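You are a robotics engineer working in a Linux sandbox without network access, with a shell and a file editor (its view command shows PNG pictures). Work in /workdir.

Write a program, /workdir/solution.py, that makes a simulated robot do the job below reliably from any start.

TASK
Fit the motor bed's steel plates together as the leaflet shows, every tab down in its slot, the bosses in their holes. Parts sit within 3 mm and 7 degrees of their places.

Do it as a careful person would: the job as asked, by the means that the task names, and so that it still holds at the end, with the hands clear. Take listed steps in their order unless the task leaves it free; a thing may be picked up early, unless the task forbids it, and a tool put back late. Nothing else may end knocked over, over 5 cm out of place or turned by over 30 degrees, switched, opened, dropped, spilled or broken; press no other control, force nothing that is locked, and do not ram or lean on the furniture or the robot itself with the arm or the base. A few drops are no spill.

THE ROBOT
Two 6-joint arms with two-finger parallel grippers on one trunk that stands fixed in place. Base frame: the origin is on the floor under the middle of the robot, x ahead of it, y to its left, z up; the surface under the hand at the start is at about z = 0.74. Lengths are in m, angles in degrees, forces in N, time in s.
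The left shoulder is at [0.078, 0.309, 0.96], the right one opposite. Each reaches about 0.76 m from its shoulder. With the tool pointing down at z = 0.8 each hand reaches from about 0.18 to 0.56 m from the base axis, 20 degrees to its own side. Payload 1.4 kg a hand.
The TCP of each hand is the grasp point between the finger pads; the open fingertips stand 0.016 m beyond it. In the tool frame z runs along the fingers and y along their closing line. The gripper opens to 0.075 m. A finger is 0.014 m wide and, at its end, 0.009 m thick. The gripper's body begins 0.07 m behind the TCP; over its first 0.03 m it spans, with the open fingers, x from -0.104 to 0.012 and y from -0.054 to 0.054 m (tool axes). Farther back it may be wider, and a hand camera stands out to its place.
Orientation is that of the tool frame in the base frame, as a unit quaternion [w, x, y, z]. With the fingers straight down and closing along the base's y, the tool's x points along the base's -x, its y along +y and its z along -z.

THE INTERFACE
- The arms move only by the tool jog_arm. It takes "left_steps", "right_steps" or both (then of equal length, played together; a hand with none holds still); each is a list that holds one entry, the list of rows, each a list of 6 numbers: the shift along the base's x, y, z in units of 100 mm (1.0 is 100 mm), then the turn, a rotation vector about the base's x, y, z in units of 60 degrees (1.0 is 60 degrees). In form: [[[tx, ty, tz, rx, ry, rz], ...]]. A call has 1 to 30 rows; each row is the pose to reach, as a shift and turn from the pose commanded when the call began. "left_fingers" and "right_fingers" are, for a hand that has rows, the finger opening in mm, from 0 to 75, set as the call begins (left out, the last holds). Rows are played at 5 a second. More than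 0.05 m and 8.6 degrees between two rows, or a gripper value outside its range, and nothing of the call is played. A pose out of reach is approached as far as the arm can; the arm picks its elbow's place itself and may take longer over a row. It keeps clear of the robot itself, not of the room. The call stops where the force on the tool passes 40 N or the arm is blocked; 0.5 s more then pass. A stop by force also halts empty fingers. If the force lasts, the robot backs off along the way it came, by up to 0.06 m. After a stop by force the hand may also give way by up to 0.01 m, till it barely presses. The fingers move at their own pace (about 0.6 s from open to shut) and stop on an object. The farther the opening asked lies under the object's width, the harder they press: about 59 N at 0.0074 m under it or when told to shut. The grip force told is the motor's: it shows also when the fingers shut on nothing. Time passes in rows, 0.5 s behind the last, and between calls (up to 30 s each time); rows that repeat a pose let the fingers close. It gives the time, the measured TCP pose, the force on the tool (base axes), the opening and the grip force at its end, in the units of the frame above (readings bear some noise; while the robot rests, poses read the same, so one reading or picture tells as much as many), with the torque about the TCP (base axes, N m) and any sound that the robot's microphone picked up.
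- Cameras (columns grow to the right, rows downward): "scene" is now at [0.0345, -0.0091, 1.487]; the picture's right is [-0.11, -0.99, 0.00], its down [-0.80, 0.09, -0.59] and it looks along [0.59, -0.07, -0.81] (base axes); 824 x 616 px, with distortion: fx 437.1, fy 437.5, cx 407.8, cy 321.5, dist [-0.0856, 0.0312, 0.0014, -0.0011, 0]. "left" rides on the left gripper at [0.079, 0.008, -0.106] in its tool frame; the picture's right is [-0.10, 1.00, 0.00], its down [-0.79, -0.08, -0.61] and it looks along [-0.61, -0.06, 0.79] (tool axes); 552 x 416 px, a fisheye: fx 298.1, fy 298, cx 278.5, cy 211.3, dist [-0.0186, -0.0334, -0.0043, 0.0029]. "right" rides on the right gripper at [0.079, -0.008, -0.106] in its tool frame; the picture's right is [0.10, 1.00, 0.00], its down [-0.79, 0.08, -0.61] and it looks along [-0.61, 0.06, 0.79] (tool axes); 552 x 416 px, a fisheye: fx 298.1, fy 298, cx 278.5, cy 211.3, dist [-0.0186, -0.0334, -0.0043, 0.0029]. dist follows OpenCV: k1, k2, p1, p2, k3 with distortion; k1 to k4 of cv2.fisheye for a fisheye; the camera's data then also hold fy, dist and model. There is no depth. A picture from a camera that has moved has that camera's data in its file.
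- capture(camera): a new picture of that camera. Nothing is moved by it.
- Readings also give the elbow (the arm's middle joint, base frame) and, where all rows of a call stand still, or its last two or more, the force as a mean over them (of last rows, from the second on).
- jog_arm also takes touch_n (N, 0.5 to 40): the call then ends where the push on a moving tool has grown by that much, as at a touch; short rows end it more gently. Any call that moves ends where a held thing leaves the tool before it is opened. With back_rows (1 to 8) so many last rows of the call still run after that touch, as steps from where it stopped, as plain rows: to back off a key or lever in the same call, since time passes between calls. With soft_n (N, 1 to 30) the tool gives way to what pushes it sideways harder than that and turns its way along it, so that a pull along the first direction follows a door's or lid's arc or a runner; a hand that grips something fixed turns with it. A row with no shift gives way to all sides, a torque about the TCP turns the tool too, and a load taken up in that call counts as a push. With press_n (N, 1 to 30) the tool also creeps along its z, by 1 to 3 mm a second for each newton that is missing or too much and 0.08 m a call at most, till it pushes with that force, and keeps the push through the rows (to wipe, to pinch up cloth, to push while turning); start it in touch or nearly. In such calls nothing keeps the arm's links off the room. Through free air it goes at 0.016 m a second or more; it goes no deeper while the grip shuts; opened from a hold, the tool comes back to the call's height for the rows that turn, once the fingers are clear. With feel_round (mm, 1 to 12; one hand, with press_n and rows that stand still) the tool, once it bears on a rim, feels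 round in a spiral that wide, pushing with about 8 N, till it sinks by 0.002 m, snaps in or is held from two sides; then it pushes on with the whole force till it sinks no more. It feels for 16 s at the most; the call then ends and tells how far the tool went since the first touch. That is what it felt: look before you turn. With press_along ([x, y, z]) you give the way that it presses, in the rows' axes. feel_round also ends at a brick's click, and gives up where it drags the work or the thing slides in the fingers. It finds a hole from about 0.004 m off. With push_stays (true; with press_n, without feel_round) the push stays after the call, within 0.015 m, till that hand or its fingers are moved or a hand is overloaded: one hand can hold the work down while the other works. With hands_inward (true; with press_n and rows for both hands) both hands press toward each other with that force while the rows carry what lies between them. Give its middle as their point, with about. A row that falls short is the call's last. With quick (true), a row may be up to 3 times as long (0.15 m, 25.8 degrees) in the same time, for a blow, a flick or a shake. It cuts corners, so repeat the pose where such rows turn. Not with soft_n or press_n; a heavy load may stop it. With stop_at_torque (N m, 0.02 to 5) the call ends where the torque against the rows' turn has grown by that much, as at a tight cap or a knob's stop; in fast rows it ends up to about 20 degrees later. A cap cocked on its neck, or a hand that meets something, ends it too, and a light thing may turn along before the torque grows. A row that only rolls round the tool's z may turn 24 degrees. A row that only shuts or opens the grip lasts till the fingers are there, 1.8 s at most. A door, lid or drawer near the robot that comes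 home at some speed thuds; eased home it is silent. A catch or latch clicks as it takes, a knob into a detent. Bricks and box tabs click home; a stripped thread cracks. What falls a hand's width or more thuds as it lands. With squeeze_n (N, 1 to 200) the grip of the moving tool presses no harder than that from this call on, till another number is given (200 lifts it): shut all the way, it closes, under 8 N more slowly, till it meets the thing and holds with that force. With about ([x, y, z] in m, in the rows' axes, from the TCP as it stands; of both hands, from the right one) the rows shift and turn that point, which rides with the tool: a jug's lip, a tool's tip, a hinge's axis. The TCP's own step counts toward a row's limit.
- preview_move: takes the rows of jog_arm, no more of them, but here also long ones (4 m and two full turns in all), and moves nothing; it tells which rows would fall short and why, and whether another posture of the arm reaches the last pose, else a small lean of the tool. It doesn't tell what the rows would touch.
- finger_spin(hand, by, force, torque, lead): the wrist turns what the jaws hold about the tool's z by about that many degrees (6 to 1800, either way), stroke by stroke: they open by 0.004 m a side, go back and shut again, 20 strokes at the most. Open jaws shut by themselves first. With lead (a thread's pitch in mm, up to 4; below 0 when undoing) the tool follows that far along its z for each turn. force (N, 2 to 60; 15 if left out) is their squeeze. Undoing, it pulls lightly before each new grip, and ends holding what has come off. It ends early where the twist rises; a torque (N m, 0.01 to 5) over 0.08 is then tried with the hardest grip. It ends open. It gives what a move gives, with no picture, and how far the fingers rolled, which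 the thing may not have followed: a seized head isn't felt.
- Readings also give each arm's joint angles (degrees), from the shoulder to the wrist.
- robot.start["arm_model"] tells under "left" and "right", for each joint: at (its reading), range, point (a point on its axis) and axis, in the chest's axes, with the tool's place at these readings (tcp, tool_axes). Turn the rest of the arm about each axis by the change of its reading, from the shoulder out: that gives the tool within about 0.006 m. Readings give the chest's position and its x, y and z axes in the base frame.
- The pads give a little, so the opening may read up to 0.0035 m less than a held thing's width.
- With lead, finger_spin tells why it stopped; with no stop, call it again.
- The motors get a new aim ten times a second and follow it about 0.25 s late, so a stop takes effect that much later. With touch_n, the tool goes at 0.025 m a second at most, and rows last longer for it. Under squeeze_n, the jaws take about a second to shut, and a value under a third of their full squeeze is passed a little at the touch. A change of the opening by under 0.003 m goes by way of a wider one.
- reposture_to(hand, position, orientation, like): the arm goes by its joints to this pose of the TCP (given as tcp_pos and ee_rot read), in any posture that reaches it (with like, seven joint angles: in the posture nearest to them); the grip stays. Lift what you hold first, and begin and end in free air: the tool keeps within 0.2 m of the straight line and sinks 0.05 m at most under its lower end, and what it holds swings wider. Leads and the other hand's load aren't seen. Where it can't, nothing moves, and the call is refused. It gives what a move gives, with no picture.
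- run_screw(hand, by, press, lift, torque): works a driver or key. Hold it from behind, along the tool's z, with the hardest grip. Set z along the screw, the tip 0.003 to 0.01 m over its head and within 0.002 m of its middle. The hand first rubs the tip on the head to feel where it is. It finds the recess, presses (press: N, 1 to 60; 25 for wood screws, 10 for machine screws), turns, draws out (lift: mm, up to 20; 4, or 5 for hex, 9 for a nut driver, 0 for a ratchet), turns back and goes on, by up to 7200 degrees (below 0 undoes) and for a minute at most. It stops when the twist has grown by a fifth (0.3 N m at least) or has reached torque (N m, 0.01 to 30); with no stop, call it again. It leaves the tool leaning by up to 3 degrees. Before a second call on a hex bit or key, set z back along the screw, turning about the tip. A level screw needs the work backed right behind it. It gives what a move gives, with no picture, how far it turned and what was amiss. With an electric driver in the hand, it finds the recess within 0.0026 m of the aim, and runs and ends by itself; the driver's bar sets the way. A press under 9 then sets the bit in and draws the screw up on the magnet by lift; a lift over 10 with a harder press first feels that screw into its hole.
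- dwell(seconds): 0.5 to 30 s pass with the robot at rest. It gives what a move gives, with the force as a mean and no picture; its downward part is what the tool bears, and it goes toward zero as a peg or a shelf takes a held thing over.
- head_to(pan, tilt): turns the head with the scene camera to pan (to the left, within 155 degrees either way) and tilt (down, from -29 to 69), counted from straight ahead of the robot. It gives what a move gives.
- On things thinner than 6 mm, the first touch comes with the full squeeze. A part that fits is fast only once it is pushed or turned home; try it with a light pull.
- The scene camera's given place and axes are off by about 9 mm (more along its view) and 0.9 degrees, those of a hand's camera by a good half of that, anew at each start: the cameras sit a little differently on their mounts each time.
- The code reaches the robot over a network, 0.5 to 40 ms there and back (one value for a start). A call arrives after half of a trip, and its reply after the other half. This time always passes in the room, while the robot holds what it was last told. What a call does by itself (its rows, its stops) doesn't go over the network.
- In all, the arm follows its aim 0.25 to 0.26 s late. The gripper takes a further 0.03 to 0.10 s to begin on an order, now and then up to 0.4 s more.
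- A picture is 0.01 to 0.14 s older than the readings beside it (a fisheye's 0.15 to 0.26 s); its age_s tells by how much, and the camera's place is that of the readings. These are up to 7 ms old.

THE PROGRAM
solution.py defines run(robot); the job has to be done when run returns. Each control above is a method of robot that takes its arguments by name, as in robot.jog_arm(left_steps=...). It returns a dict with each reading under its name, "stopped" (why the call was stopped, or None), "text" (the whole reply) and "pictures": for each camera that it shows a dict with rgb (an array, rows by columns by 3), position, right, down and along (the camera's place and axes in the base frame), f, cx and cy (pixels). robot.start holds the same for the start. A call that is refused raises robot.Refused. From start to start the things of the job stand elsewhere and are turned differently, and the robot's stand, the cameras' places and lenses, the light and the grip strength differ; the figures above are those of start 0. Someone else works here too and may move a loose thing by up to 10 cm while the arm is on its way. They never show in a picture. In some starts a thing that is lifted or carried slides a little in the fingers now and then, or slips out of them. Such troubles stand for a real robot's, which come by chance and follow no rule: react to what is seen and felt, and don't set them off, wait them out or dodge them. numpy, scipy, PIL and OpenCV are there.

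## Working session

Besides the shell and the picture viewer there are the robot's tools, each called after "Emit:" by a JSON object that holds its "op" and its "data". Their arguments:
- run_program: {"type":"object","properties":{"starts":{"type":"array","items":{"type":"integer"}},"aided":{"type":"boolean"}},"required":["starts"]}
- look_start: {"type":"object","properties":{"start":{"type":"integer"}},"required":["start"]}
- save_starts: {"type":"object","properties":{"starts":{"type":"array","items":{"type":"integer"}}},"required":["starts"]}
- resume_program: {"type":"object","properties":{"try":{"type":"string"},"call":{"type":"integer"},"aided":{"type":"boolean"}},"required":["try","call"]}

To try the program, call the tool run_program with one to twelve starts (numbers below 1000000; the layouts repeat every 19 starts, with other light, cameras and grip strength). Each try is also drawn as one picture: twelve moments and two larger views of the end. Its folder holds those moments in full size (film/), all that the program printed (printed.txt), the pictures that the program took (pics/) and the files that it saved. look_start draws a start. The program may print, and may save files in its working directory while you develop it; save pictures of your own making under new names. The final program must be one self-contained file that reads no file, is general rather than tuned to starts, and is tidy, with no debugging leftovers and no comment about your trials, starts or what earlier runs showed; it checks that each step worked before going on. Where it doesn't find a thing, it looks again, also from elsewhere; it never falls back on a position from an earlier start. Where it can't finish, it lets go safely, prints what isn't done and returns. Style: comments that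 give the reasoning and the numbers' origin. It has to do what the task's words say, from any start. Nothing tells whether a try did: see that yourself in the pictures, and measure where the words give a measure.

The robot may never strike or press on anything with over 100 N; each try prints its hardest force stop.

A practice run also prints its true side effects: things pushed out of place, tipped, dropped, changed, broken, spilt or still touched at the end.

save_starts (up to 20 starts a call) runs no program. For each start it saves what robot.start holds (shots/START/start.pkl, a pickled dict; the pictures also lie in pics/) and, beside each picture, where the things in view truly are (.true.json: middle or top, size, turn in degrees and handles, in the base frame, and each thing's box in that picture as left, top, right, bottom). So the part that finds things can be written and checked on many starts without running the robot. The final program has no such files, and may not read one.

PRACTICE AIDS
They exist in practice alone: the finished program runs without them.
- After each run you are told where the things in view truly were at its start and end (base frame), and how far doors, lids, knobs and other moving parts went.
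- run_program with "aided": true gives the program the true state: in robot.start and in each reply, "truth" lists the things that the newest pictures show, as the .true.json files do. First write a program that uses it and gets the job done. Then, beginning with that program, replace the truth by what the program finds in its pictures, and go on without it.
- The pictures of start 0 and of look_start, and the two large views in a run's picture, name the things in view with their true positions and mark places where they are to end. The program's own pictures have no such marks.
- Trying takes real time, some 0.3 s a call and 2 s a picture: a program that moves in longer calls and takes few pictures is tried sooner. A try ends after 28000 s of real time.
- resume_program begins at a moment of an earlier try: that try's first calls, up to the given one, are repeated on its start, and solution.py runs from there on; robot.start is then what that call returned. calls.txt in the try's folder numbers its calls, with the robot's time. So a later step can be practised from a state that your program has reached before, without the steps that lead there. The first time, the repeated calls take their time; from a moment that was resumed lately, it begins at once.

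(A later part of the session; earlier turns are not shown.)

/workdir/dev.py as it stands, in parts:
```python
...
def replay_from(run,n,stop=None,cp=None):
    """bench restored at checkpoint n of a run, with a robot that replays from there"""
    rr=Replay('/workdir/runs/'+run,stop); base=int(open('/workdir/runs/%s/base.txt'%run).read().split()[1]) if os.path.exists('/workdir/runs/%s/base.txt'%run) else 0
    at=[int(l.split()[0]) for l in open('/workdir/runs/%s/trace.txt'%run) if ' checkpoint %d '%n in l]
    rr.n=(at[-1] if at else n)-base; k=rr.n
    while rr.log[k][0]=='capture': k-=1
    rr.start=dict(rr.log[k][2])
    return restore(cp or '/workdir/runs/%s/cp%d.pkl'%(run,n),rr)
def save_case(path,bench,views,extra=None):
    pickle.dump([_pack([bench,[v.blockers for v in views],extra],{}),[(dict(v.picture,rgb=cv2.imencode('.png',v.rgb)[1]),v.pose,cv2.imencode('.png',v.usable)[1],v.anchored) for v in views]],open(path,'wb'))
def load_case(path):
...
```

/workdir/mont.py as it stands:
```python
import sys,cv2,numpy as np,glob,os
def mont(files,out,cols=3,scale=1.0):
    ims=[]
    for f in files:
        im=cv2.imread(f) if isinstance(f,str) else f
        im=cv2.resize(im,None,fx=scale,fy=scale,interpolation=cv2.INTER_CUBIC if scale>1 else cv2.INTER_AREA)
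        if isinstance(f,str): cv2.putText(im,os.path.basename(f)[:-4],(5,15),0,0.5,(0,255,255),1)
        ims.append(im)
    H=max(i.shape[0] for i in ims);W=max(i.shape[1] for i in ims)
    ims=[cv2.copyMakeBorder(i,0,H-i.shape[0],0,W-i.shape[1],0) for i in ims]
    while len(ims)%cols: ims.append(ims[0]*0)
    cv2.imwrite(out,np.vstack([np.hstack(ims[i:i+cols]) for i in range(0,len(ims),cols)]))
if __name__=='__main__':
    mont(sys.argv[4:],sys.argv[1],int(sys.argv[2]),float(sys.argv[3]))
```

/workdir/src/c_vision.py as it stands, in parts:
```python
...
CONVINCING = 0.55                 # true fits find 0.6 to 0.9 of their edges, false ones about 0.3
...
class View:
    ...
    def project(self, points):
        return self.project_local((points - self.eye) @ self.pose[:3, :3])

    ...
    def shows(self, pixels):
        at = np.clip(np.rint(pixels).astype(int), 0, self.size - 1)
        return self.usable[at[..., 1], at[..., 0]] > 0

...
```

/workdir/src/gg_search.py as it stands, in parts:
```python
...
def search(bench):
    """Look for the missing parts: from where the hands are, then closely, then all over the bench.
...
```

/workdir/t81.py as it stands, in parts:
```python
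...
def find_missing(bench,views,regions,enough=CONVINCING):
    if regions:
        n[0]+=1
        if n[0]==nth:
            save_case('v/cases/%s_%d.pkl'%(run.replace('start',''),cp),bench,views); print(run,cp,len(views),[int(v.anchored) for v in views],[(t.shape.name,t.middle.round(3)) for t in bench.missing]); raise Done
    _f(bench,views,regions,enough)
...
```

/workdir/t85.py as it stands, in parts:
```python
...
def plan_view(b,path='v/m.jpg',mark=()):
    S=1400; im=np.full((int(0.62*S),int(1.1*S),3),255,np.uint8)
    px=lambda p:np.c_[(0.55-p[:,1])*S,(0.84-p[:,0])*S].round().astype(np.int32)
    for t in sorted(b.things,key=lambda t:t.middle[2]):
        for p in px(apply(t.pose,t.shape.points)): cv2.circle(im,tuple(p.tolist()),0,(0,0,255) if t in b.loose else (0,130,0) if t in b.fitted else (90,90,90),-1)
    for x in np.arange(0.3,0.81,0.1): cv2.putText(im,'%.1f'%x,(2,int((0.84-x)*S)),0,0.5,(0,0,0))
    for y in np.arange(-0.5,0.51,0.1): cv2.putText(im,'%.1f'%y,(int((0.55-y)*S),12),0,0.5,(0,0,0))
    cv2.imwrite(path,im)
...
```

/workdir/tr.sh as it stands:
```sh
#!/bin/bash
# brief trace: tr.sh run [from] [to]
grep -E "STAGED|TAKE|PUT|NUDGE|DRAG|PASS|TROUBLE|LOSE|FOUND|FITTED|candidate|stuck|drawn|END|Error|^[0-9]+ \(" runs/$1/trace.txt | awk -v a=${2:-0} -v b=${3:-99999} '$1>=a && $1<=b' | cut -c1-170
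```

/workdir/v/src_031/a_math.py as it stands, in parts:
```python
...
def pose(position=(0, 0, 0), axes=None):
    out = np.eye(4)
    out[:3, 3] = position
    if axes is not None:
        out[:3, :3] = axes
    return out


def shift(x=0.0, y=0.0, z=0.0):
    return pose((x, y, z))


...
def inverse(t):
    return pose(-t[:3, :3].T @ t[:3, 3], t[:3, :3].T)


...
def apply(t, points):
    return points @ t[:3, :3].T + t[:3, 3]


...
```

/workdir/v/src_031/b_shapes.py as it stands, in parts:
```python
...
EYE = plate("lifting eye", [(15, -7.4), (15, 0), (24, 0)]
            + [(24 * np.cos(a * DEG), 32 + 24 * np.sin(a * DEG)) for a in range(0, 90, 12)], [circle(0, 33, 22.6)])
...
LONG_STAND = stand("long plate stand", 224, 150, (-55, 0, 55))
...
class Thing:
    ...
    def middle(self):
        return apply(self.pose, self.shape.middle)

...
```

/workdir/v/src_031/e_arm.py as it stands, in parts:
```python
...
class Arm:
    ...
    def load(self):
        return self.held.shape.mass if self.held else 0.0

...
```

Emit:
{"op": "run_program", "data": {"starts": [107,115,116,117,118,119,120,121,122,123]}}

```text
start 107: the program ran to its end; ended at 1970 s after 703 calls; force stops 0; side effects: none; picture: runs/031_start107/film.png
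truly, at the start (base frame, m): square middle rib middle [0.393, 0.317, 0.779], turned -29.0 degrees; long rib middle [0.332, -0.317, 0.78], turned -9.0 degrees; sloped end rib middle [0.418, 0.362, 0.783], turned -29.0 degrees; lifting eye middle [0.291, -0.255, 0.78], turned -9.0 degrees; top rail middle [0.327, -0.032, 0.751], turned -173.0 degrees; square middle rib middle [0.367, 0.272, 0.779], turned -29.0 degrees; long rib middle [0.323, -0.372, 0.78], turned -9.0 degrees; sloped end rib middle [0.342, 0.226, 0.783], turned -29.0 degrees; lifting eye middle [0.39, -0.271, 0.78], turned -9.0 degrees; top rail middle [0.536, 0.039, 0.757], turned -68.0 degrees; round boss middle [0.539, -0.38, 0.751], turned 153.0 degrees; round boss middle [0.555, -0.322, 0.751], turned 129.0 degrees; round boss middle [0.243, -0.208, 0.75], turned 2.0 degrees; round boss middle [0.331, -0.091, 0.759], turned -61.0 degrees; sole plate middle [0.325, -0.035, 0.744], turned -90.0 degrees; long plate stand middle [0.332, -0.317, 0.753], turned -99.0 degrees
truly, at the end (base frame, m): square middle rib middle [0.325, -0.01, 0.779], turned 0.0 degrees; long rib middle [0.297, -0.035, 0.772], turned 90.0 degrees; sloped end rib middle [0.325, 0.04, 0.776], turned 0.0 degrees; lifting eye middle [0.325, 0.09, 0.772], turned 0.0 degrees; top rail middle [0.279, -0.035, 0.807], turned -90.0 degrees; square middle rib middle [0.325, -0.06, 0.779], turned 0.0 degrees; long rib middle [0.353, -0.035, 0.772], turned 90.0 degrees; sloped end rib middle [0.325, -0.11, 0.776], turned 0.0 degrees; lifting eye middle [0.325, -0.16, 0.772], turned 0.0 degrees; top rail middle [0.37, -0.035, 0.808], turned -90.0 degrees; round boss middle [0.37, -0.086, 0.816], turned -2.0 degrees; round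 boss middle [0.278, -0.085, 0.816], turned -113.0 degrees; round boss middle [0.279, 0.016, 0.816], turned -101.0 degrees; round boss middle [0.37, 0.015, 0.816], turned -133.0 degrees; long plate stand middle [0.332, -0.317, 0.753], turned -99.0 degrees; short plate stand middle [0.38, 0.294, 0.753], turned -119.0 degrees
the round boss is not quite where it was
the sloped end rib slipped out of the fingers
the sloped end rib slipped out of the fingers
the lifting eye slipped out of the fingers
the right arm: stopped in row 1 (right hand): the held thing left the tool; the commanded pose is now the measured one
the lifting eye slipped out of the fingers
the round boss slipped out of the fingers

start 115: the program ran to its end; ended at 1441 s after 541 calls; force stops 0; side effects: none; picture: runs/031_start115/film.png
truly, at the start (base frame, m): square middle rib middle [0.435, 0.298, 0.779], turned 5.0 degrees; long rib middle [0.469, -0.311, 0.78], turned -1.0 degrees; sloped end rib middle [0.431, 0.349, 0.783], turned 5.0 degrees; lifting eye middle [0.419, -0.255, 0.78], turned -1.0 degrees; top rail middle [0.481, -0.172, 0.751], turned 168.0 degrees; square middle rib middle [0.44, 0.246, 0.779], turned 5.0 degrees; long rib middle [0.468, -0.366, 0.78], turned -1.0 degrees; sloped end rib middle [0.444, 0.194, 0.783], turned 5.0 degrees; lifting eye middle [0.519, -0.256, 0.78], turned -1.0 degrees; top rail middle [0.658, 0.166, 0.757], turned -98.0 degrees; round boss middle [0.44, -0.071, 0.759], turned -19.0 degrees; round boss middle [0.675, -0.122, 0.751], turned 105.0 degrees; round boss middle [0.531, 0.043, 0.751], turned 164.0 degrees; round boss middle [0.401, -0.466, 0.751], turned 35.0 degrees; short plate stand middle [0.437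, 0.272, 0.753], turned -85.0 degrees; long plate stand middle [0.469, -0.311, 0.753], turned -91.0 degrees
truly, at the end (base frame, m): square middle rib middle [0.425, -0.01, 0.779], turned 0.0 degrees; long rib middle [0.453, -0.035, 0.772], turned 90.0 degrees; sloped end rib middle [0.425, 0.04, 0.776], turned 0.0 degrees; lifting eye middle [0.425, -0.16, 0.772], turned 0.0 degrees; top rail middle [0.47, -0.035, 0.807], turned 90.0 degrees; square middle rib middle [0.424, -0.06, 0.779], turned 0.0 degrees; long rib middle [0.397, -0.035, 0.772], turned 90.0 degrees; sloped end rib middle [0.425, -0.11, 0.776], turned 0.0 degrees; lifting eye middle [0.425, 0.09, 0.772], turned 0.0 degrees; top rail middle [0.378, -0.035, 0.807], turned -90.0 degrees; round boss middle [0.471, 0.016, 0.816], turned -171.0 degrees; round boss middle [0.378, -0.086, 0.816], turned 161.0 degrees; round boss middle [0.378, 0.015, 0.816], turned 161.0 degrees; round boss middle [0.47, -0.085, 0.816], turned 78.0 degrees; long plate stand middle [0.469, -0.311, 0.753], turned -91.0 degrees; short plate stand middle [0.437, 0.272, 0.753], turned -85.0 degrees
the lifting eye slipped out of the fingers
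the top rail slipped out of the fingers
the top rail slipped out of the fingers

start 116: the program ran to its end; ended at 1625 s after 595 calls; force stops 0; side effects: none; picture: runs/031_start116/film.png
truly, at the start (base frame, m): square middle rib middle [0.507, 0.417, 0.779], turned -10.0 degrees; long rib middle [0.446, -0.271, 0.78], turned 7.0 degrees; sloped end rib middle [0.516, 0.468, 0.783], turned -10.0 degrees; lifting eye middle [0.389, -0.222, 0.78], turned 7.0 degrees; top rail middle [0.453, -0.039, 0.751], turned 23.0 degrees; square middle rib middle [0.498, 0.366, 0.779], turned -10.0 degrees; long rib middle [0.452, -0.325, 0.78], turned 7.0 degrees; sloped end rib middle [0.488, 0.315, 0.783], turned -10.0 degrees; lifting eye middle [0.489, -0.21, 0.78], turned 7.0 degrees; top rail middle [0.53, 0.103, 0.756], turned 24.0 degrees; round boss middle [0.538, -0.132, 0.751], turned -20.0 degrees; round boss middle [0.729, 0.014, 0.751], turned 180.0 degrees; round boss middle [0.733, -0.084, 0.751], turned -49.0 degrees; round boss middle [0.695, -0.169, 0.751], turned -132.0 degrees; sole plate middle [0.425, 0.065, 0.744], turned -90.0 degrees; rail rest middle [0.595, 0.155, 0.747], turned -90.0 degrees
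truly, at the end (base frame, m): square middle rib middle [0.425, 0.09, 0.779], turned 0.0 degrees; sloped end rib middle [0.425, 0.14, 0.776], turned 0.0 degrees; lifting eye middle [0.425, 0.19, 0.772], turned 0.0 degrees; top rail middle [0.378, 0.064, 0.808], turned 90.0 degrees; square middle rib middle [0.424, 0.04, 0.779], turned 0.0 degrees; long rib middle [0.453, 0.065, 0.772], turned 90.0 degrees; sloped end rib middle [0.425, -0.01, 0.776], turned 0.0 degrees; lifting eye middle [0.425, -0.06, 0.772], turned 0.0 degrees; top rail middle [0.47, 0.065, 0.808], turned 90.0 degrees; round boss middle [0.47, 0.014, 0.816], turned 51.0 degrees; round boss middle [0.378, 0.014, 0.816], turned -67.0 degrees; round boss middle [0.379, 0.115, 0.816], turned 18.0 degrees; round boss middle [0.471, 0.115, 0.816], turned -98.0 degrees; short plate stand middle [0.502, 0.392, 0.753], turned -100.0 degrees; scrap tray middle [0.49, -0.79, 0.756], turned -90.0 degrees; long plate stand middle [0.446, -0.27, 0.753], turned -83.0 degrees
the long rib slipped out of the fingers
the top rail slipped out of the fingers

start 117: the program ran to its end; ended at 1715 s after 617 calls; force stops 0; side effects: none; picture: runs/031_start117/film.png
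truly, at the start (base frame, m): square middle rib middle [0.332, 0.324, 0.779], turned -3.0 degrees; long rib middle [0.342, -0.291, 0.78], turned 3.0 degrees; sloped end rib middle [0.335, 0.376, 0.783], turned -3.0 degrees; lifting eye middle [0.289, -0.239, 0.78], turned 3.0 degrees; top rail middle [0.321, 0.115, 0.751], turned -32.0 degrees; square middle rib middle [0.329, 0.272, 0.779], turned -3.0 degrees; long rib middle [0.345, -0.346, 0.78], turned 3.0 degrees; sloped end rib middle [0.326, 0.221, 0.783], turned -3.0 degrees; lifting eye middle [0.389, -0.233, 0.78], turned 3.0 degrees; top rail middle [0.531, 0.185, 0.753], turned -4.0 degrees; round boss middle [0.567, -0.179, 0.751], turned -140.0 degrees; round boss middle [0.464, -0.023, 0.751], turned -17.0 degrees; round boss middle [0.456, -0.115, 0.75], turned 105.0 degrees; round boss middle [0.22, -0.074, 0.751], turned 124.0 degrees; sole plate middle [0.325, 0.015, 0.744], turned -90.0 degrees; long plate stand middle [0.342, -0.291, 0.753], turned -87.0 degrees
truly, at the end (base frame, m): square middle rib middle [0.325, 0.04, 0.779], turned 0.0 degrees; long rib middle [0.297, 0.015, 0.772], turned 90.0 degrees; sloped end rib middle [0.325, 0.09, 0.776], turned 0.0 degrees; lifting eye middle [0.325, 0.14, 0.772], turned 180.0 degrees; top rail middle [0.371, 0.015, 0.807], turned -90.0 degrees; square middle rib middle [0.325, -0.01, 0.779], turned 0.0 degrees; long rib middle [0.353, 0.015, 0.772], turned 90.0 degrees; sloped end rib middle [0.325, -0.06, 0.776], turned 0.0 degrees; lifting eye middle [0.325, -0.11, 0.772], turned 0.0 degrees; top rail middle [0.278, 0.015, 0.807], turned -90.0 degrees; round boss middle [0.371, 0.065, 0.816], turned -132.0 degrees; round boss middle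 [0.371, -0.035, 0.816], turned 19.0 degrees; round boss middle [0.278, -0.035, 0.816], turned 102.0 degrees; round boss middle [0.278, 0.064, 0.816], turned 139.0 degrees; short plate stand middle [0.33, 0.298, 0.753], turned -93.0 degrees; long plate stand middle [0.342, -0.291, 0.753], turned -87.0 degrees
the lifting eye slipped out of the fingers
the lifting eye slipped out of the fingers
the round boss has slid too far in the fingers

start 118: the program ran to its end; ended at 1509 s after 577 calls; force stops 0; side effects: none; picture: runs/031_start118/film.png
truly, at the start (base frame, m): square middle rib middle [0.424, 0.36, 0.779], turned 12.0 degrees; long rib middle [0.436, -0.242, 0.78], turned -5.0 degrees; sloped end rib middle [0.414, 0.411, 0.783], turned 12.0 degrees; lifting eye middle [0.39, -0.183, 0.78], turned -5.0 degrees; top rail middle [0.443, 0.0, 0.751], turned -10.0 degrees; square middle rib middle [0.435, 0.309, 0.779], turned 12.0 degrees; long rib middle [0.431, -0.297, 0.78], turned -5.0 degrees; sloped end rib middle [0.445, 0.258, 0.783], turned 12.0 degrees; lifting eye middle [0.49, -0.191, 0.78], turned -5.0 degrees; top rail middle [0.539, 0.102, 0.751], turned -1.0 degrees; round boss middle [0.459, -0.082, 0.759], turned -58.0 degrees; round boss middle [0.566, -0.004, 0.751], turned -179.0 degrees; round boss middle [0.601, -0.286, 0.751], turned 106.0 degrees; round boss middle [0.548, -0.097, 0.751], turned -153.0 degrees; sole plate middle [0.425, 0.015, 0.744], turned -90.0 degrees; short plate stand middle [0.429, 0.335, 0.753], turned -78.0 degrees
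truly, at the end (base frame, m): square middle rib middle [0.424, 0.04, 0.779], turned 0.0 degrees; long rib middle [0.397, 0.015, 0.772], turned 90.0 degrees; sloped end rib middle [0.425, 0.09, 0.776], turned 0.0 degrees; lifting eye middle [0.425, -0.11, 0.772], turned 1.0 degrees; top rail middle [0.47, 0.015, 0.807], turned 90.0 degrees; square middle rib middle [0.424, -0.01, 0.779], turned 0.0 degrees; long rib middle [0.453, 0.015, 0.772], turned 90.0 degrees; sloped end rib middle [0.425, -0.06, 0.776], turned 0.0 degrees; lifting eye middle [0.425, 0.14, 0.772], turned 1.0 degrees; top rail middle [0.378, 0.015, 0.808], turned 90.0 degrees; round boss middle [0.47, -0.036, 0.816], turned -14.0 degrees; round boss middle [0.378, 0.065, 0.816], turned -175.0 degrees; round boss middle [0.378, -0.034, 0.816], turned -8.0 degrees; round boss middle [0.471, 0.065, 0.816], turned -180.0 degrees; short plate stand middle [0.429, 0.335, 0.753], turned -78.0 degrees; long plate stand middle [0.436, -0.242, 0.753], turned -95.0 degrees
the top rail or something beside it is in the way of the fingers
the round boss slipped out of the fingers

start 119: the program ran to its end; ended at 3183 s after 925 calls; force stops 0; side effects: none; picture: runs/031_start119/film.png
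truly, at the start (base frame, m): square middle rib middle [0.492, 0.322, 0.779], turned -4.0 degrees; long rib middle [0.51, -0.277, 0.78], turned -5.0 degrees; sloped end rib middle [0.496, 0.374, 0.783], turned -4.0 degrees; lifting eye middle [0.464, -0.218, 0.78], turned -5.0 degrees; top rail middle [0.45, 0.116, 0.751], turned -175.0 degrees; square middle rib middle [0.488, 0.27, 0.779], turned -4.0 degrees; long rib middle [0.505, -0.332, 0.78], turned -5.0 degrees; sloped end rib middle [0.483, 0.218, 0.783], turned -4.0 degrees; lifting eye middle [0.564, -0.226, 0.78], turned -5.0 degrees; top rail middle [0.706, 0.14, 0.755], turned 102.0 degrees; round boss middle [0.721, -0.088, 0.751], turned -7.0 degrees; round boss middle [0.66, -0.296, 0.751], turned 109.0 degrees; round boss middle [0.596, -0.001, 0.751], turned -1.0 degrees; round boss middle [0.612, -0.157, 0.751], turned 52.0 degrees; short plate stand middle [0.49, 0.296, 0.753], turned -94.0 degrees; long plate stand middle [0.51, -0.277, 0.753], turned -95.0 degrees
truly, at the end (base frame, m): square middle rib middle [0.474, -0.01, 0.779], turned 0.0 degrees; long rib middle [0.503, 0.015, 0.772], turned 90.0 degrees; sloped end rib middle [0.475, -0.06, 0.776], turned 0.0 degrees; lifting eye middle [0.475, -0.11, 0.772], turned 0.0 degrees; top rail middle [0.491, -0.428, 0.743], turned 164.0 degrees; square middle rib middle [0.474, 0.04, 0.779], turned 0.0 degrees; long rib middle [0.447, 0.015, 0.772], turned 90.0 degrees; sloped end rib middle [0.475, 0.09, 0.776], turned 0.0 degrees; top rail middle [0.612, 0.407, 0.743], turned 121.0 degrees; round boss middle [0.721, -0.088, 0.751], turned -7.0 degrees; round boss middle [0.66, -0.296, 0.751], turned 109.0 degrees; round boss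 middle [0.596, -0.001, 0.751], turned -1.0 degrees; round boss middle [0.398, -0.486, 0.751], turned -22.0 degrees; short plate stand middle [0.49, 0.297, 0.753], turned -95.0 degrees
the lifting eye slipped out of the fingers
a lifting eye is nowhere to be seen
a lifting eye is nowhere to be seen
a lifting eye is nowhere to be seen
a lifting eye is nowhere to be seen
a lifting eye is nowhere to be seen
a lifting eye is nowhere to be seen
a lifting eye is nowhere to be seen
a lifting eye is nowhere to be seen
a lifting eye is nowhere to be seen
ine 3073, in checkpoint
    if os.path.exists('/workdir/v/stop') or time.time()-_T['t0']>float(open('/workdir/v/limit').read()): raise KeyboardInterrupt
                                                                                                         ^^^^^^^^^^^^^^^^^^^^^^^
KeyboardInterrupt

start 120: the program ran to its end; ended at 1478 s after 546 calls; force stops 0; side effects: none; picture: runs/031_start120/film.png
truly, at the start (base frame, m): square middle rib middle [0.418, 0.283, 0.779], turned 6.0 degrees; long rib middle [0.435, -0.33, 0.78], turned 1.0 degrees; sloped end rib middle [0.412, 0.335, 0.783], turned 6.0 degrees; lifting eye middle [0.384, -0.276, 0.78], turned 1.0 degrees; top rail middle [0.644, 0.002, 0.757], turned -146.0 degrees; square middle rib middle [0.423, 0.232, 0.779], turned 6.0 degrees; long rib middle [0.436, -0.385, 0.78], turned 1.0 degrees; sloped end rib middle [0.429, 0.18, 0.783], turned 6.0 degrees; lifting eye middle [0.484, -0.274, 0.78], turned 1.0 degrees; top rail middle [0.419, -0.143, 0.751], turned -74.0 degrees; round boss middle [0.56, -0.103, 0.751], turned 162.0 degrees; round boss middle [0.378, 0.084, 0.759], turned 65.0 degrees; round boss middle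 [0.682, -0.367, 0.751], turned -92.0 degrees; round boss middle [0.707, -0.136, 0.751], turned -7.0 degrees; long plate stand middle [0.435, -0.33, 0.753], turned -89.0 degrees; short plate stand middle [0.421, 0.258, 0.753], turned -84.0 degrees
truly, at the end (base frame, m): square middle rib middle [0.425, -0.01, 0.779], turned 0.0 degrees; long rib middle [0.453, -0.035, 0.772], turned 90.0 degrees; sloped end rib middle [0.425, 0.04, 0.776], turned 0.0 degrees; lifting eye middle [0.425, -0.16, 0.772], turned 0.0 degrees; top rail middle [0.379, -0.035, 0.808], turned -90.0 degrees; square middle rib middle [0.425, -0.06, 0.779], turned 0.0 degrees; long rib middle [0.397, -0.035, 0.772], turned 90.0 degrees; sloped end rib middle [0.425, -0.11, 0.776], turned 0.0 degrees; lifting eye middle [0.425, 0.09, 0.772], turned 0.0 degrees; top rail middle [0.47, -0.035, 0.808], turned -90.0 degrees; round boss middle [0.47, -0.085, 0.816], turned 132.0 degrees; round boss middle [0.47, 0.016, 0.816], turned -106.0 degrees; round boss middle [0.379, -0.085, 0.816], turned -115.0 degrees; round boss middle [0.379, 0.015, 0.816], turned 18.0 degrees; long plate stand middle [0.435, -0.33, 0.753], turned -89.0 degrees; short plate stand middle [0.421, 0.258, 0.753], turned -84.0 degrees
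the lifting eye slipped out of the fingers
the top rail slipped out of the fingers

start 121: the program ran to its end; ended at 2003 s after 655 calls; force stops 0; side effects: none; picture: runs/031_start121/film.png
truly, at the start (base frame, m): square middle rib middle [0.448, 0.32, 0.779], turned 1.0 degrees; long rib middle [0.48, -0.321, 0.78], turned -2.0 degrees; sloped end rib middle [0.447, 0.372, 0.783], turned 1.0 degrees; lifting eye middle [0.431, -0.265, 0.78], turned -2.0 degrees; top rail middle [0.559, -0.044, 0.751], turned -135.0 degrees; square middle rib middle [0.45, 0.268, 0.779], turned 1.0 degrees; long rib middle [0.478, -0.376, 0.78], turned -2.0 degrees; sloped end rib middle [0.451, 0.216, 0.783], turned 1.0 degrees; lifting eye middle [0.531, -0.268, 0.78], turned -2.0 degrees; top rail middle [0.741, 0.077, 0.743], turned 90.0 degrees; round boss middle [0.519, 0.182, 0.75], turned 179.0 degrees; round boss middle [0.805, -0.238, 0.751], turned -14.0 degrees; round boss middle [0.361, -0.087, 0.751], turned -82.0 degrees; round boss middle [0.546, 0.064, 0.759], turned -178.0 degrees; long plate stand middle [0.48, -0.321, 0.753], turned -92.0 degrees; sole plate middle [0.475, 0.015, 0.744], turned -90.0 degrees
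truly, at the end (base frame, m): square middle rib middle [0.478, -0.318, 0.779], turned -1.0 degrees; long rib middle [0.431, -0.263, 0.78], turned -1.0 degrees; sloped end rib middle [0.45, 0.268, 0.783], turned 1.0 degrees; lifting eye middle [0.455, 0.215, 0.78], turned 1.0 degrees; top rail middle [0.402, -0.518, 0.743], turned 88.0 degrees; square middle rib middle [0.451, 0.32, 0.779], turned 1.0 degrees; long rib middle [0.478, -0.374, 0.78], turned -1.0 degrees; sloped end rib middle [0.448, 0.373, 0.783], turned 1.0 degrees; lifting eye middle [0.572, -0.089, 0.747], turned 0.0 degrees; top rail middle [0.691, 0.271, 0.743], turned 146.0 degrees; round boss middle [0.447, 0.441, 0.75], turned -69.0 degrees; round boss middle [0.805, -0.238, 0.751], turned -14.0 degrees; round boss middle [0.361, -0.087, 0.751], turned -82.0 degrees; round boss middle [0.44, -0.192, 0.751], turned 137.0 degrees; short plate stand middle [0.449, 0.294, 0.753], turned -89.0 degrees; long plate stand middle [0.48, -0.319, 0.753], turned -91.0 degrees
the lifting eye slipped out of the fingers
the lifting eye cannot be taken as it lies
the lifting eye cannot be taken as it lies
the right arm: stopped in row 18 (right hand): the arm was blocked; the commanded pose is now the measured one
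the lifting eye cannot be taken as it lies
the lifting eye cannot be taken as it lies
the lifting eye cannot be taken as it lies
the lifting eye cannot be taken as it lies
the lifting eye cannot be taken as it lies
the lifting eye cannot be taken as it lies
the lifting eye cannot be taken as it lies
the lifting eye cannot be taken as it lies
the lifting eye cannot be taken as it lies
the lifting eye cannot be taken as it lies
the lifting eye cannot be taken as it lies
the lifting eye cannot be taken as it lies
the lifting eye cannot be taken as it lies

start 122: the program ran to its end; ended at 3216 s after 962 calls; force stops 0; side effects: none; picture: runs/031_start122/film.png
truly, at the start (base frame, m): square middle rib middle [0.392, 0.372, 0.779], turned 0.0 degrees; long rib middle [0.395, -0.276, 0.78], turned 14.0 degrees; sloped end rib middle [0.391, 0.424, 0.783], turned 0.0 degrees; lifting eye middle [0.333, -0.235, 0.78], turned 14.0 degrees; top rail middle [0.422, -0.069, 0.751], turned -42.0 degrees; square middle rib middle [0.392, 0.32, 0.779], turned 0.0 degrees; long rib middle [0.408, -0.329, 0.78], turned 14.0 degrees; sloped end rib middle [0.392, 0.268, 0.783], turned 0.0 degrees; lifting eye middle [0.43, -0.211, 0.78], turned 14.0 degrees; top rail middle [0.523, 0.128, 0.757], turned 96.0 degrees; round boss middle [0.309, -0.087, 0.759], turned 80.0 degrees; round boss middle [0.259, -0.133, 0.751], turned -69.0 degrees; round boss middle [0.612, 0.259, 0.751], turned -9.0 degrees; round boss middle [0.601, -0.267, 0.751], turned -74.0 degrees; short plate stand middle [0.392, 0.346, 0.753], turned -90.0 degrees; sole plate middle [0.375, 0.015, 0.744], turned -90.0 degrees
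truly, at the end (base frame, m): square middle rib middle [0.375, -0.01, 0.779], turned 0.0 degrees; long rib middle [0.403, 0.015, 0.772], turned 90.0 degrees; sloped end rib middle [0.375, -0.06, 0.776], turned 0.0 degrees; lifting eye middle [0.375, -0.11, 0.772], turned 0.0 degrees; top rail middle [0.403, -0.476, 0.743], turned -27.0 degrees; square middle rib middle [0.374, 0.04, 0.779], turned 0.0 degrees; long rib middle [0.347, 0.015, 0.772], turned 90.0 degrees; sloped end rib middle [0.375, 0.09, 0.776], turned 0.0 degrees; lifting eye middle [0.295, -0.214, 0.764], turned -167.0 degrees; top rail middle [0.523, 0.128, 0.757], turned 96.0 degrees; round boss middle [0.431, -0.416, 0.751], turned -128.0 degrees; round boss middle [0.259, -0.133, 0.751], turned -69.0 degrees; round boss middle [0.612, 0.259, 0.751], turned -9.0 degrees; round boss middle [0.601, -0.267, 0.751], turned -74.0 degrees; short plate stand middle [0.392, 0.346, 0.753], turned -90.0 degrees; long plate stand middle [0.395, -0.276, 0.753], turned -76.0 degrees
the lifting eye slipped out of the fingers
a lifting eye is nowhere to be seen
a lifting eye is nowhere to be seen
a lifting eye is nowhere to be seen
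a lifting eye is nowhere to be seen
a lifting eye is nowhere to be seen
a lifting eye is nowhere to be seen
a lifting eye is nowhere to be seen
a lifting eye is nowhere to be seen
ine 3073, in checkpoint
    if os.path.exists('/workdir/v/stop') or time.time()-_T['t0']>float(open('/workdir/v/limit').read()): raise KeyboardInterrupt
                                                                                                         ^^^^^^^^^^^^^^^^^^^^^^^
KeyboardInterrupt

start 123: the program ran to its end; ended at 1929 s after 691 calls; force stops 0; side effects: none; picture: runs/031_start123/film.png
truly, at the start (base frame, m): square middle rib middle [0.478, 0.351, 0.779], turned 24.0 degrees; long rib middle [0.452, -0.251, 0.78], turned -3.0 degrees; sloped end rib middle [0.457, 0.398, 0.783], turned 24.0 degrees; lifting eye middle [0.405, -0.193, 0.78], turned -3.0 degrees; top rail middle [0.577, -0.074, 0.755], turned -9.0 degrees; square middle rib middle [0.499, 0.303, 0.779], turned 24.0 degrees; long rib middle [0.45, -0.306, 0.78], turned -3.0 degrees; sloped end rib middle [0.52, 0.255, 0.783], turned 24.0 degrees; lifting eye middle [0.505, -0.198, 0.78], turned -3.0 degrees; top rail middle [0.705, 0.127, 0.743], turned 92.0 degrees; round boss middle [0.398, 0.053, 0.759], turned -114.0 degrees; round boss middle [0.382, 0.127, 0.759], turned 39.0 degrees; round boss middle [0.32, -0.006, 0.75], turned 91.0 degrees; round boss middle [0.314, -0.129, 0.75], turned -92.0 degrees; sole plate middle [0.425, 0.015, 0.744], turned -90.0 degrees; long plate stand middle [0.452, -0.251, 0.753], turned -93.0 degrees
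truly, at the end (base frame, m): square middle rib middle [0.425, 0.04, 0.779], turned 0.0 degrees; long rib middle [0.453, 0.015, 0.772], turned 90.0 degrees; sloped end rib middle [0.425, -0.06, 0.776], turned 0.0 degrees; lifting eye middle [0.425, -0.11, 0.772], turned -1.0 degrees; top rail middle [0.47, 0.015, 0.808], turned 90.0 degrees; square middle rib middle [0.425, -0.01, 0.779], turned 0.0 degrees; long rib middle [0.397, 0.015, 0.772], turned 90.0 degrees; sloped end rib middle [0.425, 0.09, 0.776], turned 0.0 degrees; lifting eye middle [0.425, 0.14, 0.772], turned 0.0 degrees; top rail middle [0.379, 0.015, 0.808], turned -90.0 degrees; round boss middle [0.47, -0.036, 0.816], turned 160.0 degrees; round boss middle [0.47, 0.065, 0.816], turned 14.0 degrees; round boss middle [0.38, 0.066, 0.816], turned -56.0 degrees; round boss middle [0.379, -0.035, 0.816], turned 109.0 degrees; short plate stand middle [0.488, 0.327, 0.753], turned -66.0 degrees; long plate stand middle [0.452, -0.251, 0.753], turned -93.0 degrees
the left arm: stopped in row 28 (left hand): the arm was blocked (hand on something outside); the commanded pose is now the measured one
the top rail is not where it was
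the sloped end rib slipped out of the fingers
the round boss slipped out of the fingers
```

```bash
cd /workdir; for s in 119 122; do echo == $s; ./tr.sh 031_start$s | grep -A16 "STAGED DROP"| cut -c1-110; done; echo == 121; ./tr.sh 031_start121 | grep -A14 "STAGED DROP" | cut -c1-120; cat t84.py t85.py; sed -n '/^def load_case/,/^def /p;/^def crop_at/,/^def /p;/^def replay_from/,/^def /p' dev.py
```

```text
== 119
347 STAGED DROP lifting eye [0.52 -0.16 0.93]
349 TROUBLE the lifting eye slipped out of the fingers
349 LOSE lifting eye [0.52 -0.11 0.94]
364 candidate lifting eye [0.617 -0.078 0.760] [-0.710 0.704 0.027] 0.34
364 candidate lifting eye [0.612 -0.126 0.766] [-0.766 0.567 -0.302] 0.28
414 candidate lifting eye [0.616 -0.075 0.756] [0.506 0.843 -0.182] 0.55
414 FOUND lifting eye [0.616 -0.075 0.756] [0.506 0.843 -0.182]
414 LOSE lifting eye [0.616 -0.075 0.756]
414 candidate lifting eye [0.614 -0.056 0.759] [-0.461 0.784 -0.416] 0.53
414 candidate lifting eye [0.682 -0.551 0.754] [0.518 0.854 -0.051] 0.40
427 candidate lifting eye [0.612 -0.141 0.764] [0.157 0.731 -0.664] 0.42
427 candidate lifting eye [0.715 -0.193 0.754] [0.477 0.878 -0.042] 0.15
427 TROUBLE a lifting eye is nowhere to be seen
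440 candidate lifting eye [0.611 -0.122 0.764] [0.050 0.737 -0.674] 0.32
490 candidate lifting eye [0.690 -0.191 0.761] [0.178 0.812 -0.555] 0.25
490 candidate lifting eye [0.665 -0.554 0.752] [0.425 0.883 -0.200] 0.45
496 candidate lifting eye [0.733 -0.551 0.759] [-0.034 0.793 0.608] 0.31
== 122
294 STAGED DROP lifting eye [0.447 -0.186 0.844]
296 TROUBLE the lifting eye slipped out of the fingers
296 LOSE lifting eye [0.458 -0.153 0.859]
311 candidate lifting eye [0.518 -0.131 0.757] [-0.639 0.756 -0.141] 0.40
311 candidate lifting eye [0.495 0.057 0.761] [0.230 0.712 -0.663] 0.30
368 candidate lifting eye [0.600 -0.191 0.759] [-0.644 0.756 -0.118] 0.18
368 candidate lifting eye [0.458 -0.570 0.760] [0.174 0.752 -0.636] 0.32
381 candidate lifting eye [0.517 -0.140 0.762] [-0.008 0.734 0.679] 0.18
381 candidate lifting eye [0.498 0.080 0.760] [0.749 0.622 -0.229] 0.27
381 TROUBLE a lifting eye is nowhere to be seen
394 candidate lifting eye [0.517 -0.136 0.769] [-0.329 0.537 -0.777] 0.27
394 candidate lifting eye [0.491 0.060 0.760] [-0.179 0.872 -0.456] 0.16
451 candidate lifting eye [0.523 -0.118 0.756] [-0.399 0.833 -0.383] 0.10
451 candidate lifting eye [0.458 -0.566 0.759] [-0.064 0.858 0.510] 0.23
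464 candidate lifting eye [0.604 -0.207 0.760] [-0.698 0.647 -0.307] 0.14
464 candidate lifting eye [0.496 0.100 0.763] [-0.267 0.752 -0.603] 0.19
464 TROUBLE a lifting eye is nowhere to be seen
== 121
335 STAGED DROP lifting eye [0.55 -0.04 0.91]
337 TROUBLE the lifting eye slipped out of the fingers
337 LOSE lifting eye [0.53 0.02 0.91]
354 candidate lifting eye [0.581 -0.062 0.767] [0.876 0.475 0.079] 0.21
354 candidate lifting eye [0.566 -0.078 0.747] [-0.21 0.98 0.00] 0.64
354 FOUND lifting eye [0.566 -0.078 0.747] [-0.21 0.98 0.00]
354 TROUBLE the lifting eye cannot be taken as it lies
354 LOSE lifting eye [0.566 -0.077 0.747]
367 FOUND lifting eye [0.566 -0.078 0.747] [-0.21 0.98 -0.00]
367 TROUBLE the lifting eye cannot be taken as it lies
367 LOSE lifting eye [0.566 -0.078 0.747]
380 FOUND lifting eye [0.567 -0.078 0.747] [-0.21 0.98 0.00]
380 TAKE lifting eye left 0.60 5.00 [6.43 0.00 -49.76 0.00 -40.00 0.00]
387 PUT lifting eye [0.441 0.226 0.755] [0.00 0.00 1.00]
396 TAKE sloped end rib left 1.28 5.00 [5.00 0.00 -54.36 0.00 -30.00 0.00]
# regression of find_missing on saved cases
exec(open('/workdir/dev.py').read())
cv2.setNumThreads(1)
show=lambda *a:None
for c in sys.argv[1:] or sorted(os.path.basename(f)[:-4] for f in glob.glob('v/cases/*.pkl')):
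    b,views,_=load_case('v/cases/%s.pkl'%c); t=b.missing[0]; log=[]; spot=t.middle[:2].copy(); t0=time.time()
    def trace(*a):
        if a[0] in('candidate','FOUND'): log.append(' '.join(str(np.round(x,3) if not isinstance(x,str) else x) for x in a))
    find_missing(b,views,search_regions(b,t,False) if 'search_regions' in globals() else [around_spot(b,spot,0.26)])
    print(c,t.shape.name,spot.round(3),len(views),'%.0fs'%(time.time()-t0),'OK' if not b.missing else 'MISSING','|',' | '.join(log[-3:]),flush=True)
# plan view of a checkpoint and the options for a part:  run cp
exec(open('/workdir/dev.py').read())
cv2.setNumThreads(1)
def plan_view(b,path='v/m.jpg',mark=()):
    S=1400; im=np.full((int(0.62*S),int(1.1*S),3),255,np.uint8)
    px=lambda p:np.c_[(0.55-p[:,1])*S,(0.84-p[:,0])*S].round().astype(np.int32)
    for t in sorted(b.things,key=lambda t:t.middle[2]):
        for p in px(apply(t.pose,t.shape.points)): cv2.circle(im,tuple(p.tolist()),0,(0,0,255) if t in b.loose else (0,130,0) if t in b.fitted else (90,90,90),-1)
    for x in np.arange(0.3,0.81,0.1): cv2.putText(im,'%.1f'%x,(2,int((0.84-x)*S)),0,0.5,(0,0,0))
    for y in np.arange(-0.5,0.51,0.1): cv2.putText(im,'%.1f'%y,(int((0.55-y)*S),12),0,0.5,(0,0,0))
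    cv2.imwrite(path,im)
if __name__=='__main__' and len(sys.argv)>2:
    b=replay_from(sys.argv[1],int(sys.argv[2])); plan_view(b)
    print([(t.shape.name,t.middle.round(3),t.pose[2,:3].round(2),t.moves,t.balks) for t in b.loose],len(b.fitted),[t.shape.name for t in b.missing],b.wall)
def crop_at(v,things,others,scale=3,half=(110,80),at=None):
    c=v.project(np.mean([t.middle for t in things],0) if at is None else at).round().astype(int)
    c=np.clip(c,half,v.size-np.array(half))
    return overlay(v,things,others,scale=scale,crop=(c[0]-half[0],c[1]-half[1],c[0]+half[0],c[1]+half[1]))
def fake_bench(s):
def replay_from(run,n,stop=None,cp=None):
    """bench restored at checkpoint n of a run, with a robot that replays from there"""
    rr=Replay('/workdir/runs/'+run,stop); base=int(open('/workdir/runs/%s/base.txt'%run).read().split()[1]) if os.path.exists('/workdir/runs/%s/base.txt'%run) else 0
    at=[int(l.split()[0]) for l in open('/workdir/runs/%s/trace.txt'%run) if ' checkpoint %d '%n in l]
    rr.n=(at[-1] if at else n)-base; k=rr.n
    while rr.log[k][0]=='capture': k-=1
    rr.start=dict(rr.log[k][2])
    return restore(cp or '/workdir/runs/%s/cp%d.pkl'%(run,n),rr)
def save_case(path,bench,views,extra=None):
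def load_case(path):
    p,V=pickle.load(open(path,'rb'))
    class R: start=pickle.load(open('/workdir/shots/0/start.pkl','rb'))
    b,bl,extra=_unpack(p,Link(R),{}); views=[]
    for o,fresh in [(t,Thing(t.shape,t.pose)) for t in b.things+b.missing]+[(a,Arm(b.link,a.hand)) for a in b.arms.values()]+[(b,Bench(R))]:
        for k,v in fresh.__dict__.items(): o.__dict__.setdefault(k,v)
    for (pic,ps,us,an),k in zip(V,bl):
        v=View(dict(pic,rgb=cv2.imdecode(pic['rgb'],1))); v.picture=dict(pic,rgb=v.rgb); v.pose=ps; v.usable=cv2.imdecode(us,0); v.anchored=an; v.blockers=k; views.append(v)
    return b,views,extra
def angle_between(a, b): return np.arccos(np.clip(np.dot(unit(a), unit(b)), -1, 1)) / DEG
```

```bash
cd /workdir && python3 - <<'E'
import cv2,numpy as np
ims=[cv2.imread('runs/031_start%d/film.png'%s)[600:1000,52:588] for s in (119,121,122)]
ims=[cv2.resize(i[100:330,100:440],None,fx=1.5,fy=1.5) for i in ims]
cv2.imwrite('v/m.jpg',np.hstack(ims))
E
ls runs/031_start119/film | head -20
```

```text
00_0s.png
01_137s.png
02_307s.png
03_755s.png
04_1234s.png
05_1564s.png
06_1970s.png
07_2283s.png
08_2518s.png
09_2752s.png
10_2951s.png
11_3183s.png
```

View /workdir/v/m.jpg

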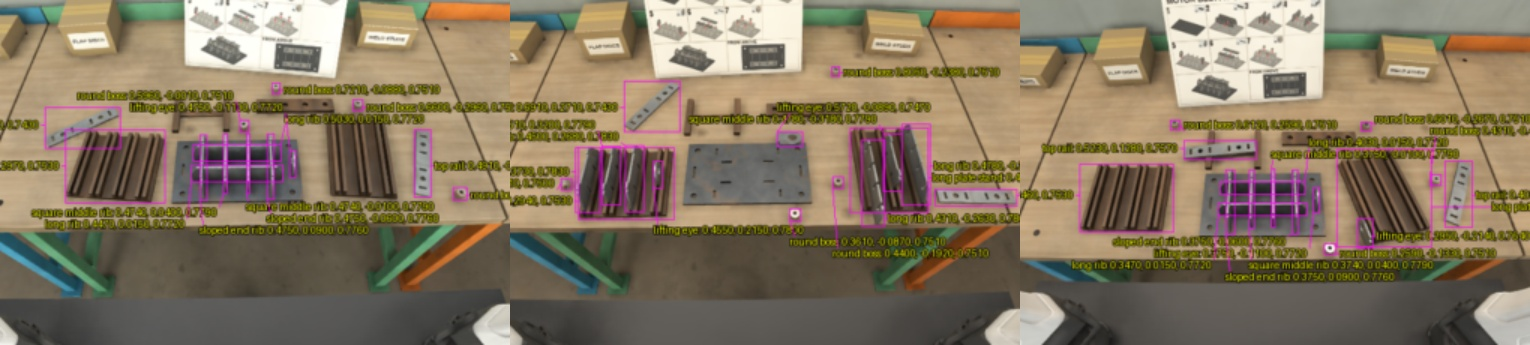

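```bash
cd /workdir && sed -n '/^def save_case/,/^def load_case/p' dev.py | head -8; ls v/cases; ls runs/031_start119/pics | sed -n '1p;$p'; ls runs/031_start119/pics | grep scene | head; cat > t88.py <<'E'
# save the views of a search as a case:  run cp [wide]
exec(open('/workdir/dev.py').read())
cv2.setNumThreads(1)
run,cp=sys.argv[1],int(sys.argv[2]); b=replay_from(run,cp); show=lambda *a:None
class Done(Exception): pass
calls=[0]; fm=find_missing
def find_missing(bench,views,regions,enough=CONVINCING):
    if regions:
        save_case('v/cases/%s_%d.pkl'%(run[9:],cp),bench,views); print('saved',len(views)); raise Done
try: search(b)
except Done: pass
E
for r in 119 122; do grep checkpoint runs/031_start$r/trace.txt | awk '$1>=290 && $1<=350' | cut -c1-30; done; python3 t88.py 031_start122 296 | tail -1 & python3 t88.py 031_start119 349 | tail -1; wait
```

```text
def save_case(path,bench,views,extra=None):
    pickle.dump([_pack([bench,[v.blockers for v in views],extra],{}),[(dict(v.picture,rgb=cv2.imencode('.png',v.rgb)[1]),v.pose,cv2.imencode('.png',v.usable)[1],v.anchored) for v in views]],open(path,'wb'))
def load_case(path):
025_66_490.pkl
025_66_505.pkl
025_66_54.pkl
025_66_78.pkl
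025_67_90.pkl
027_72_364.pkl
027_72_436.pkl
027_73_109.pkl
027_73_557.pkl
027_73_68.pkl
027_77_297.pkl
027_81_390.pkl
028_31_340.pkl
028_31_510.pkl
028_4_570.pkl
028_8_223.pkl
028_8_427.pkl
000_left.json
984_scene.png
000_scene.json
000_scene.png
007_scene.json
007_scene.png
073_scene.json
073_scene.png
411_scene.json
411_scene.png
463_scene.json
463_scene.png
308 checkpoint 306 t 858.60 wa
338 checkpoint 336 t 936.70 wa
349 checkpoint 349 t 962.60 wa
296 checkpoint 296 t 777.20 wa
saved 5
saved 5
```

View /workdir/runs/031_start119/film/11_3183s.png

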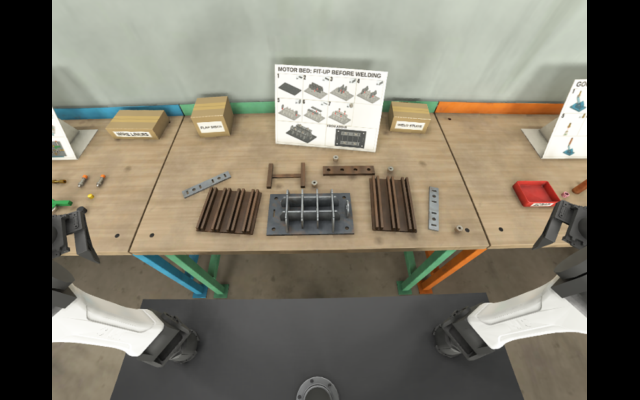

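```bash
cd /workdir && cat > /tmp/a.py <<'E'
exec(open('/workdir/dev.py').read())
log=pickle.load(open('runs/031_start119/log.pkl','rb'))
for i in range(346,352):
    t=log[i][2].get('text',''); print(i,log[i][0],[l[:150] for l in t.split('\n') if 'sound' in l.lower() or 'thud' in l.lower()])
b,views,_=load_case('v/cases/122_296.pkl') if os.path.exists('v/cases/122_296.pkl') else load_case(sorted(glob.glob('v/cases/*122*'))[0])
p=np.array([0.295,-0.214,0.764]); ims=[]
st=[t for t in b.fixtures if t.shape is LONG_STAND][0]; print('in stand',apply(inverse(st.pose),p)*1000)
for v in views:
    px=v.project(p); print(px.round(),v.shows(px),np.linalg.norm(v.eye-p).round(2))
    c=np.clip(px.round().astype(int),(50,50),v.size-50); ims.append(cv2.resize(v.rgb[c[1]-50:c[1]+50,c[0]-50:c[0]+50,::-1],None,fx=3,fy=3,interpolation=cv2.INTER_CUBIC))
cv2.imwrite('v/m.jpg',np.hstack(ims))
E
ls v/cases | grep -E "122|119"; python3 /tmp/a.py
```

```text
119_349.pkl
122_296.pkl
346 jog_arm []
347 jog_arm []
348 jog_arm ['heard: thud']
349 jog_arm ['heard: thud']
350 capture []
351 jog_arm []
in stand [-85.68  89.59  24.  ]
[145. 180.] True 0.37
[116.  50.] True 0.22
[143. -35.] False 0.21
[447.  -3.] False 0.22
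[506. 393.] True 0.8
```

View /workdir/v/m.jpg

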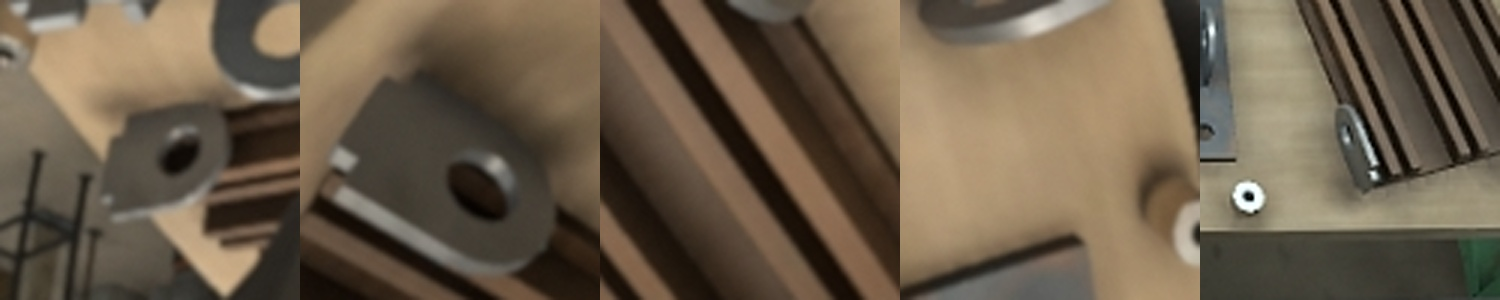

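```bash
cd /workdir && cat > /tmp/a.py <<'E'
exec(open('/workdir/dev.py').read())
cv2.setNumThreads(1)
b=replay_from('031_start122',296); show=lambda *a:None
class Done(Exception): pass
n=[0]
def find_missing(bench,views,regions,enough=CONVINCING):
    if regions:
        n[0]+=1
        if n[0]==1: bench.missing[0].pose=shift(0.518,-0.131,0.757)@bench.missing[0].pose@inverse(pose(bench.missing[0].middle)) if 0 else bench.missing[0].pose
        if n[0]==2: save_case('v/cases/122_wide.pkl',bench,views); print('saved',len(views)); raise Done
try: search(b)
except Done: pass
E
python3 /tmp/a.py | tail -1 &
cat > /tmp/b.py <<'E'
exec(open('/workdir/t85.py').read().split("if __name__")[0])
b=replay_from('031_start121',int(sys.argv[1])); plan_view(b); 
print([(t.shape.name,t.middle.round(3),t.pose[:3,:3].round(2).tolist()) for t in b.loose+b.missing if t.shape is EYE],b.wall)
E
grep checkpoint runs/031_start121/trace.txt | awk '$1>=335 && $1<=385' | cut -c1-30; python3 /tmp/b.py 353; wait
```

```text
337 checkpoint 337 t 917.90 wa
354 checkpoint 353 t 966.00 wa
354 checkpoint 353 t 966.00 wa
367 checkpoint 366 t 1031.40 w
367 checkpoint 366 t 1031.40 w
380 checkpoint 379 t 1079.30 w
[('lifting eye', array([ 0.57, -0.08,  0.75]), [[0.98, 0.2, 0.01], [0.0, 0.01, -1.0], [-0.2, 0.98, 0.01]])] 0.8420060164153431
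saved 31
```

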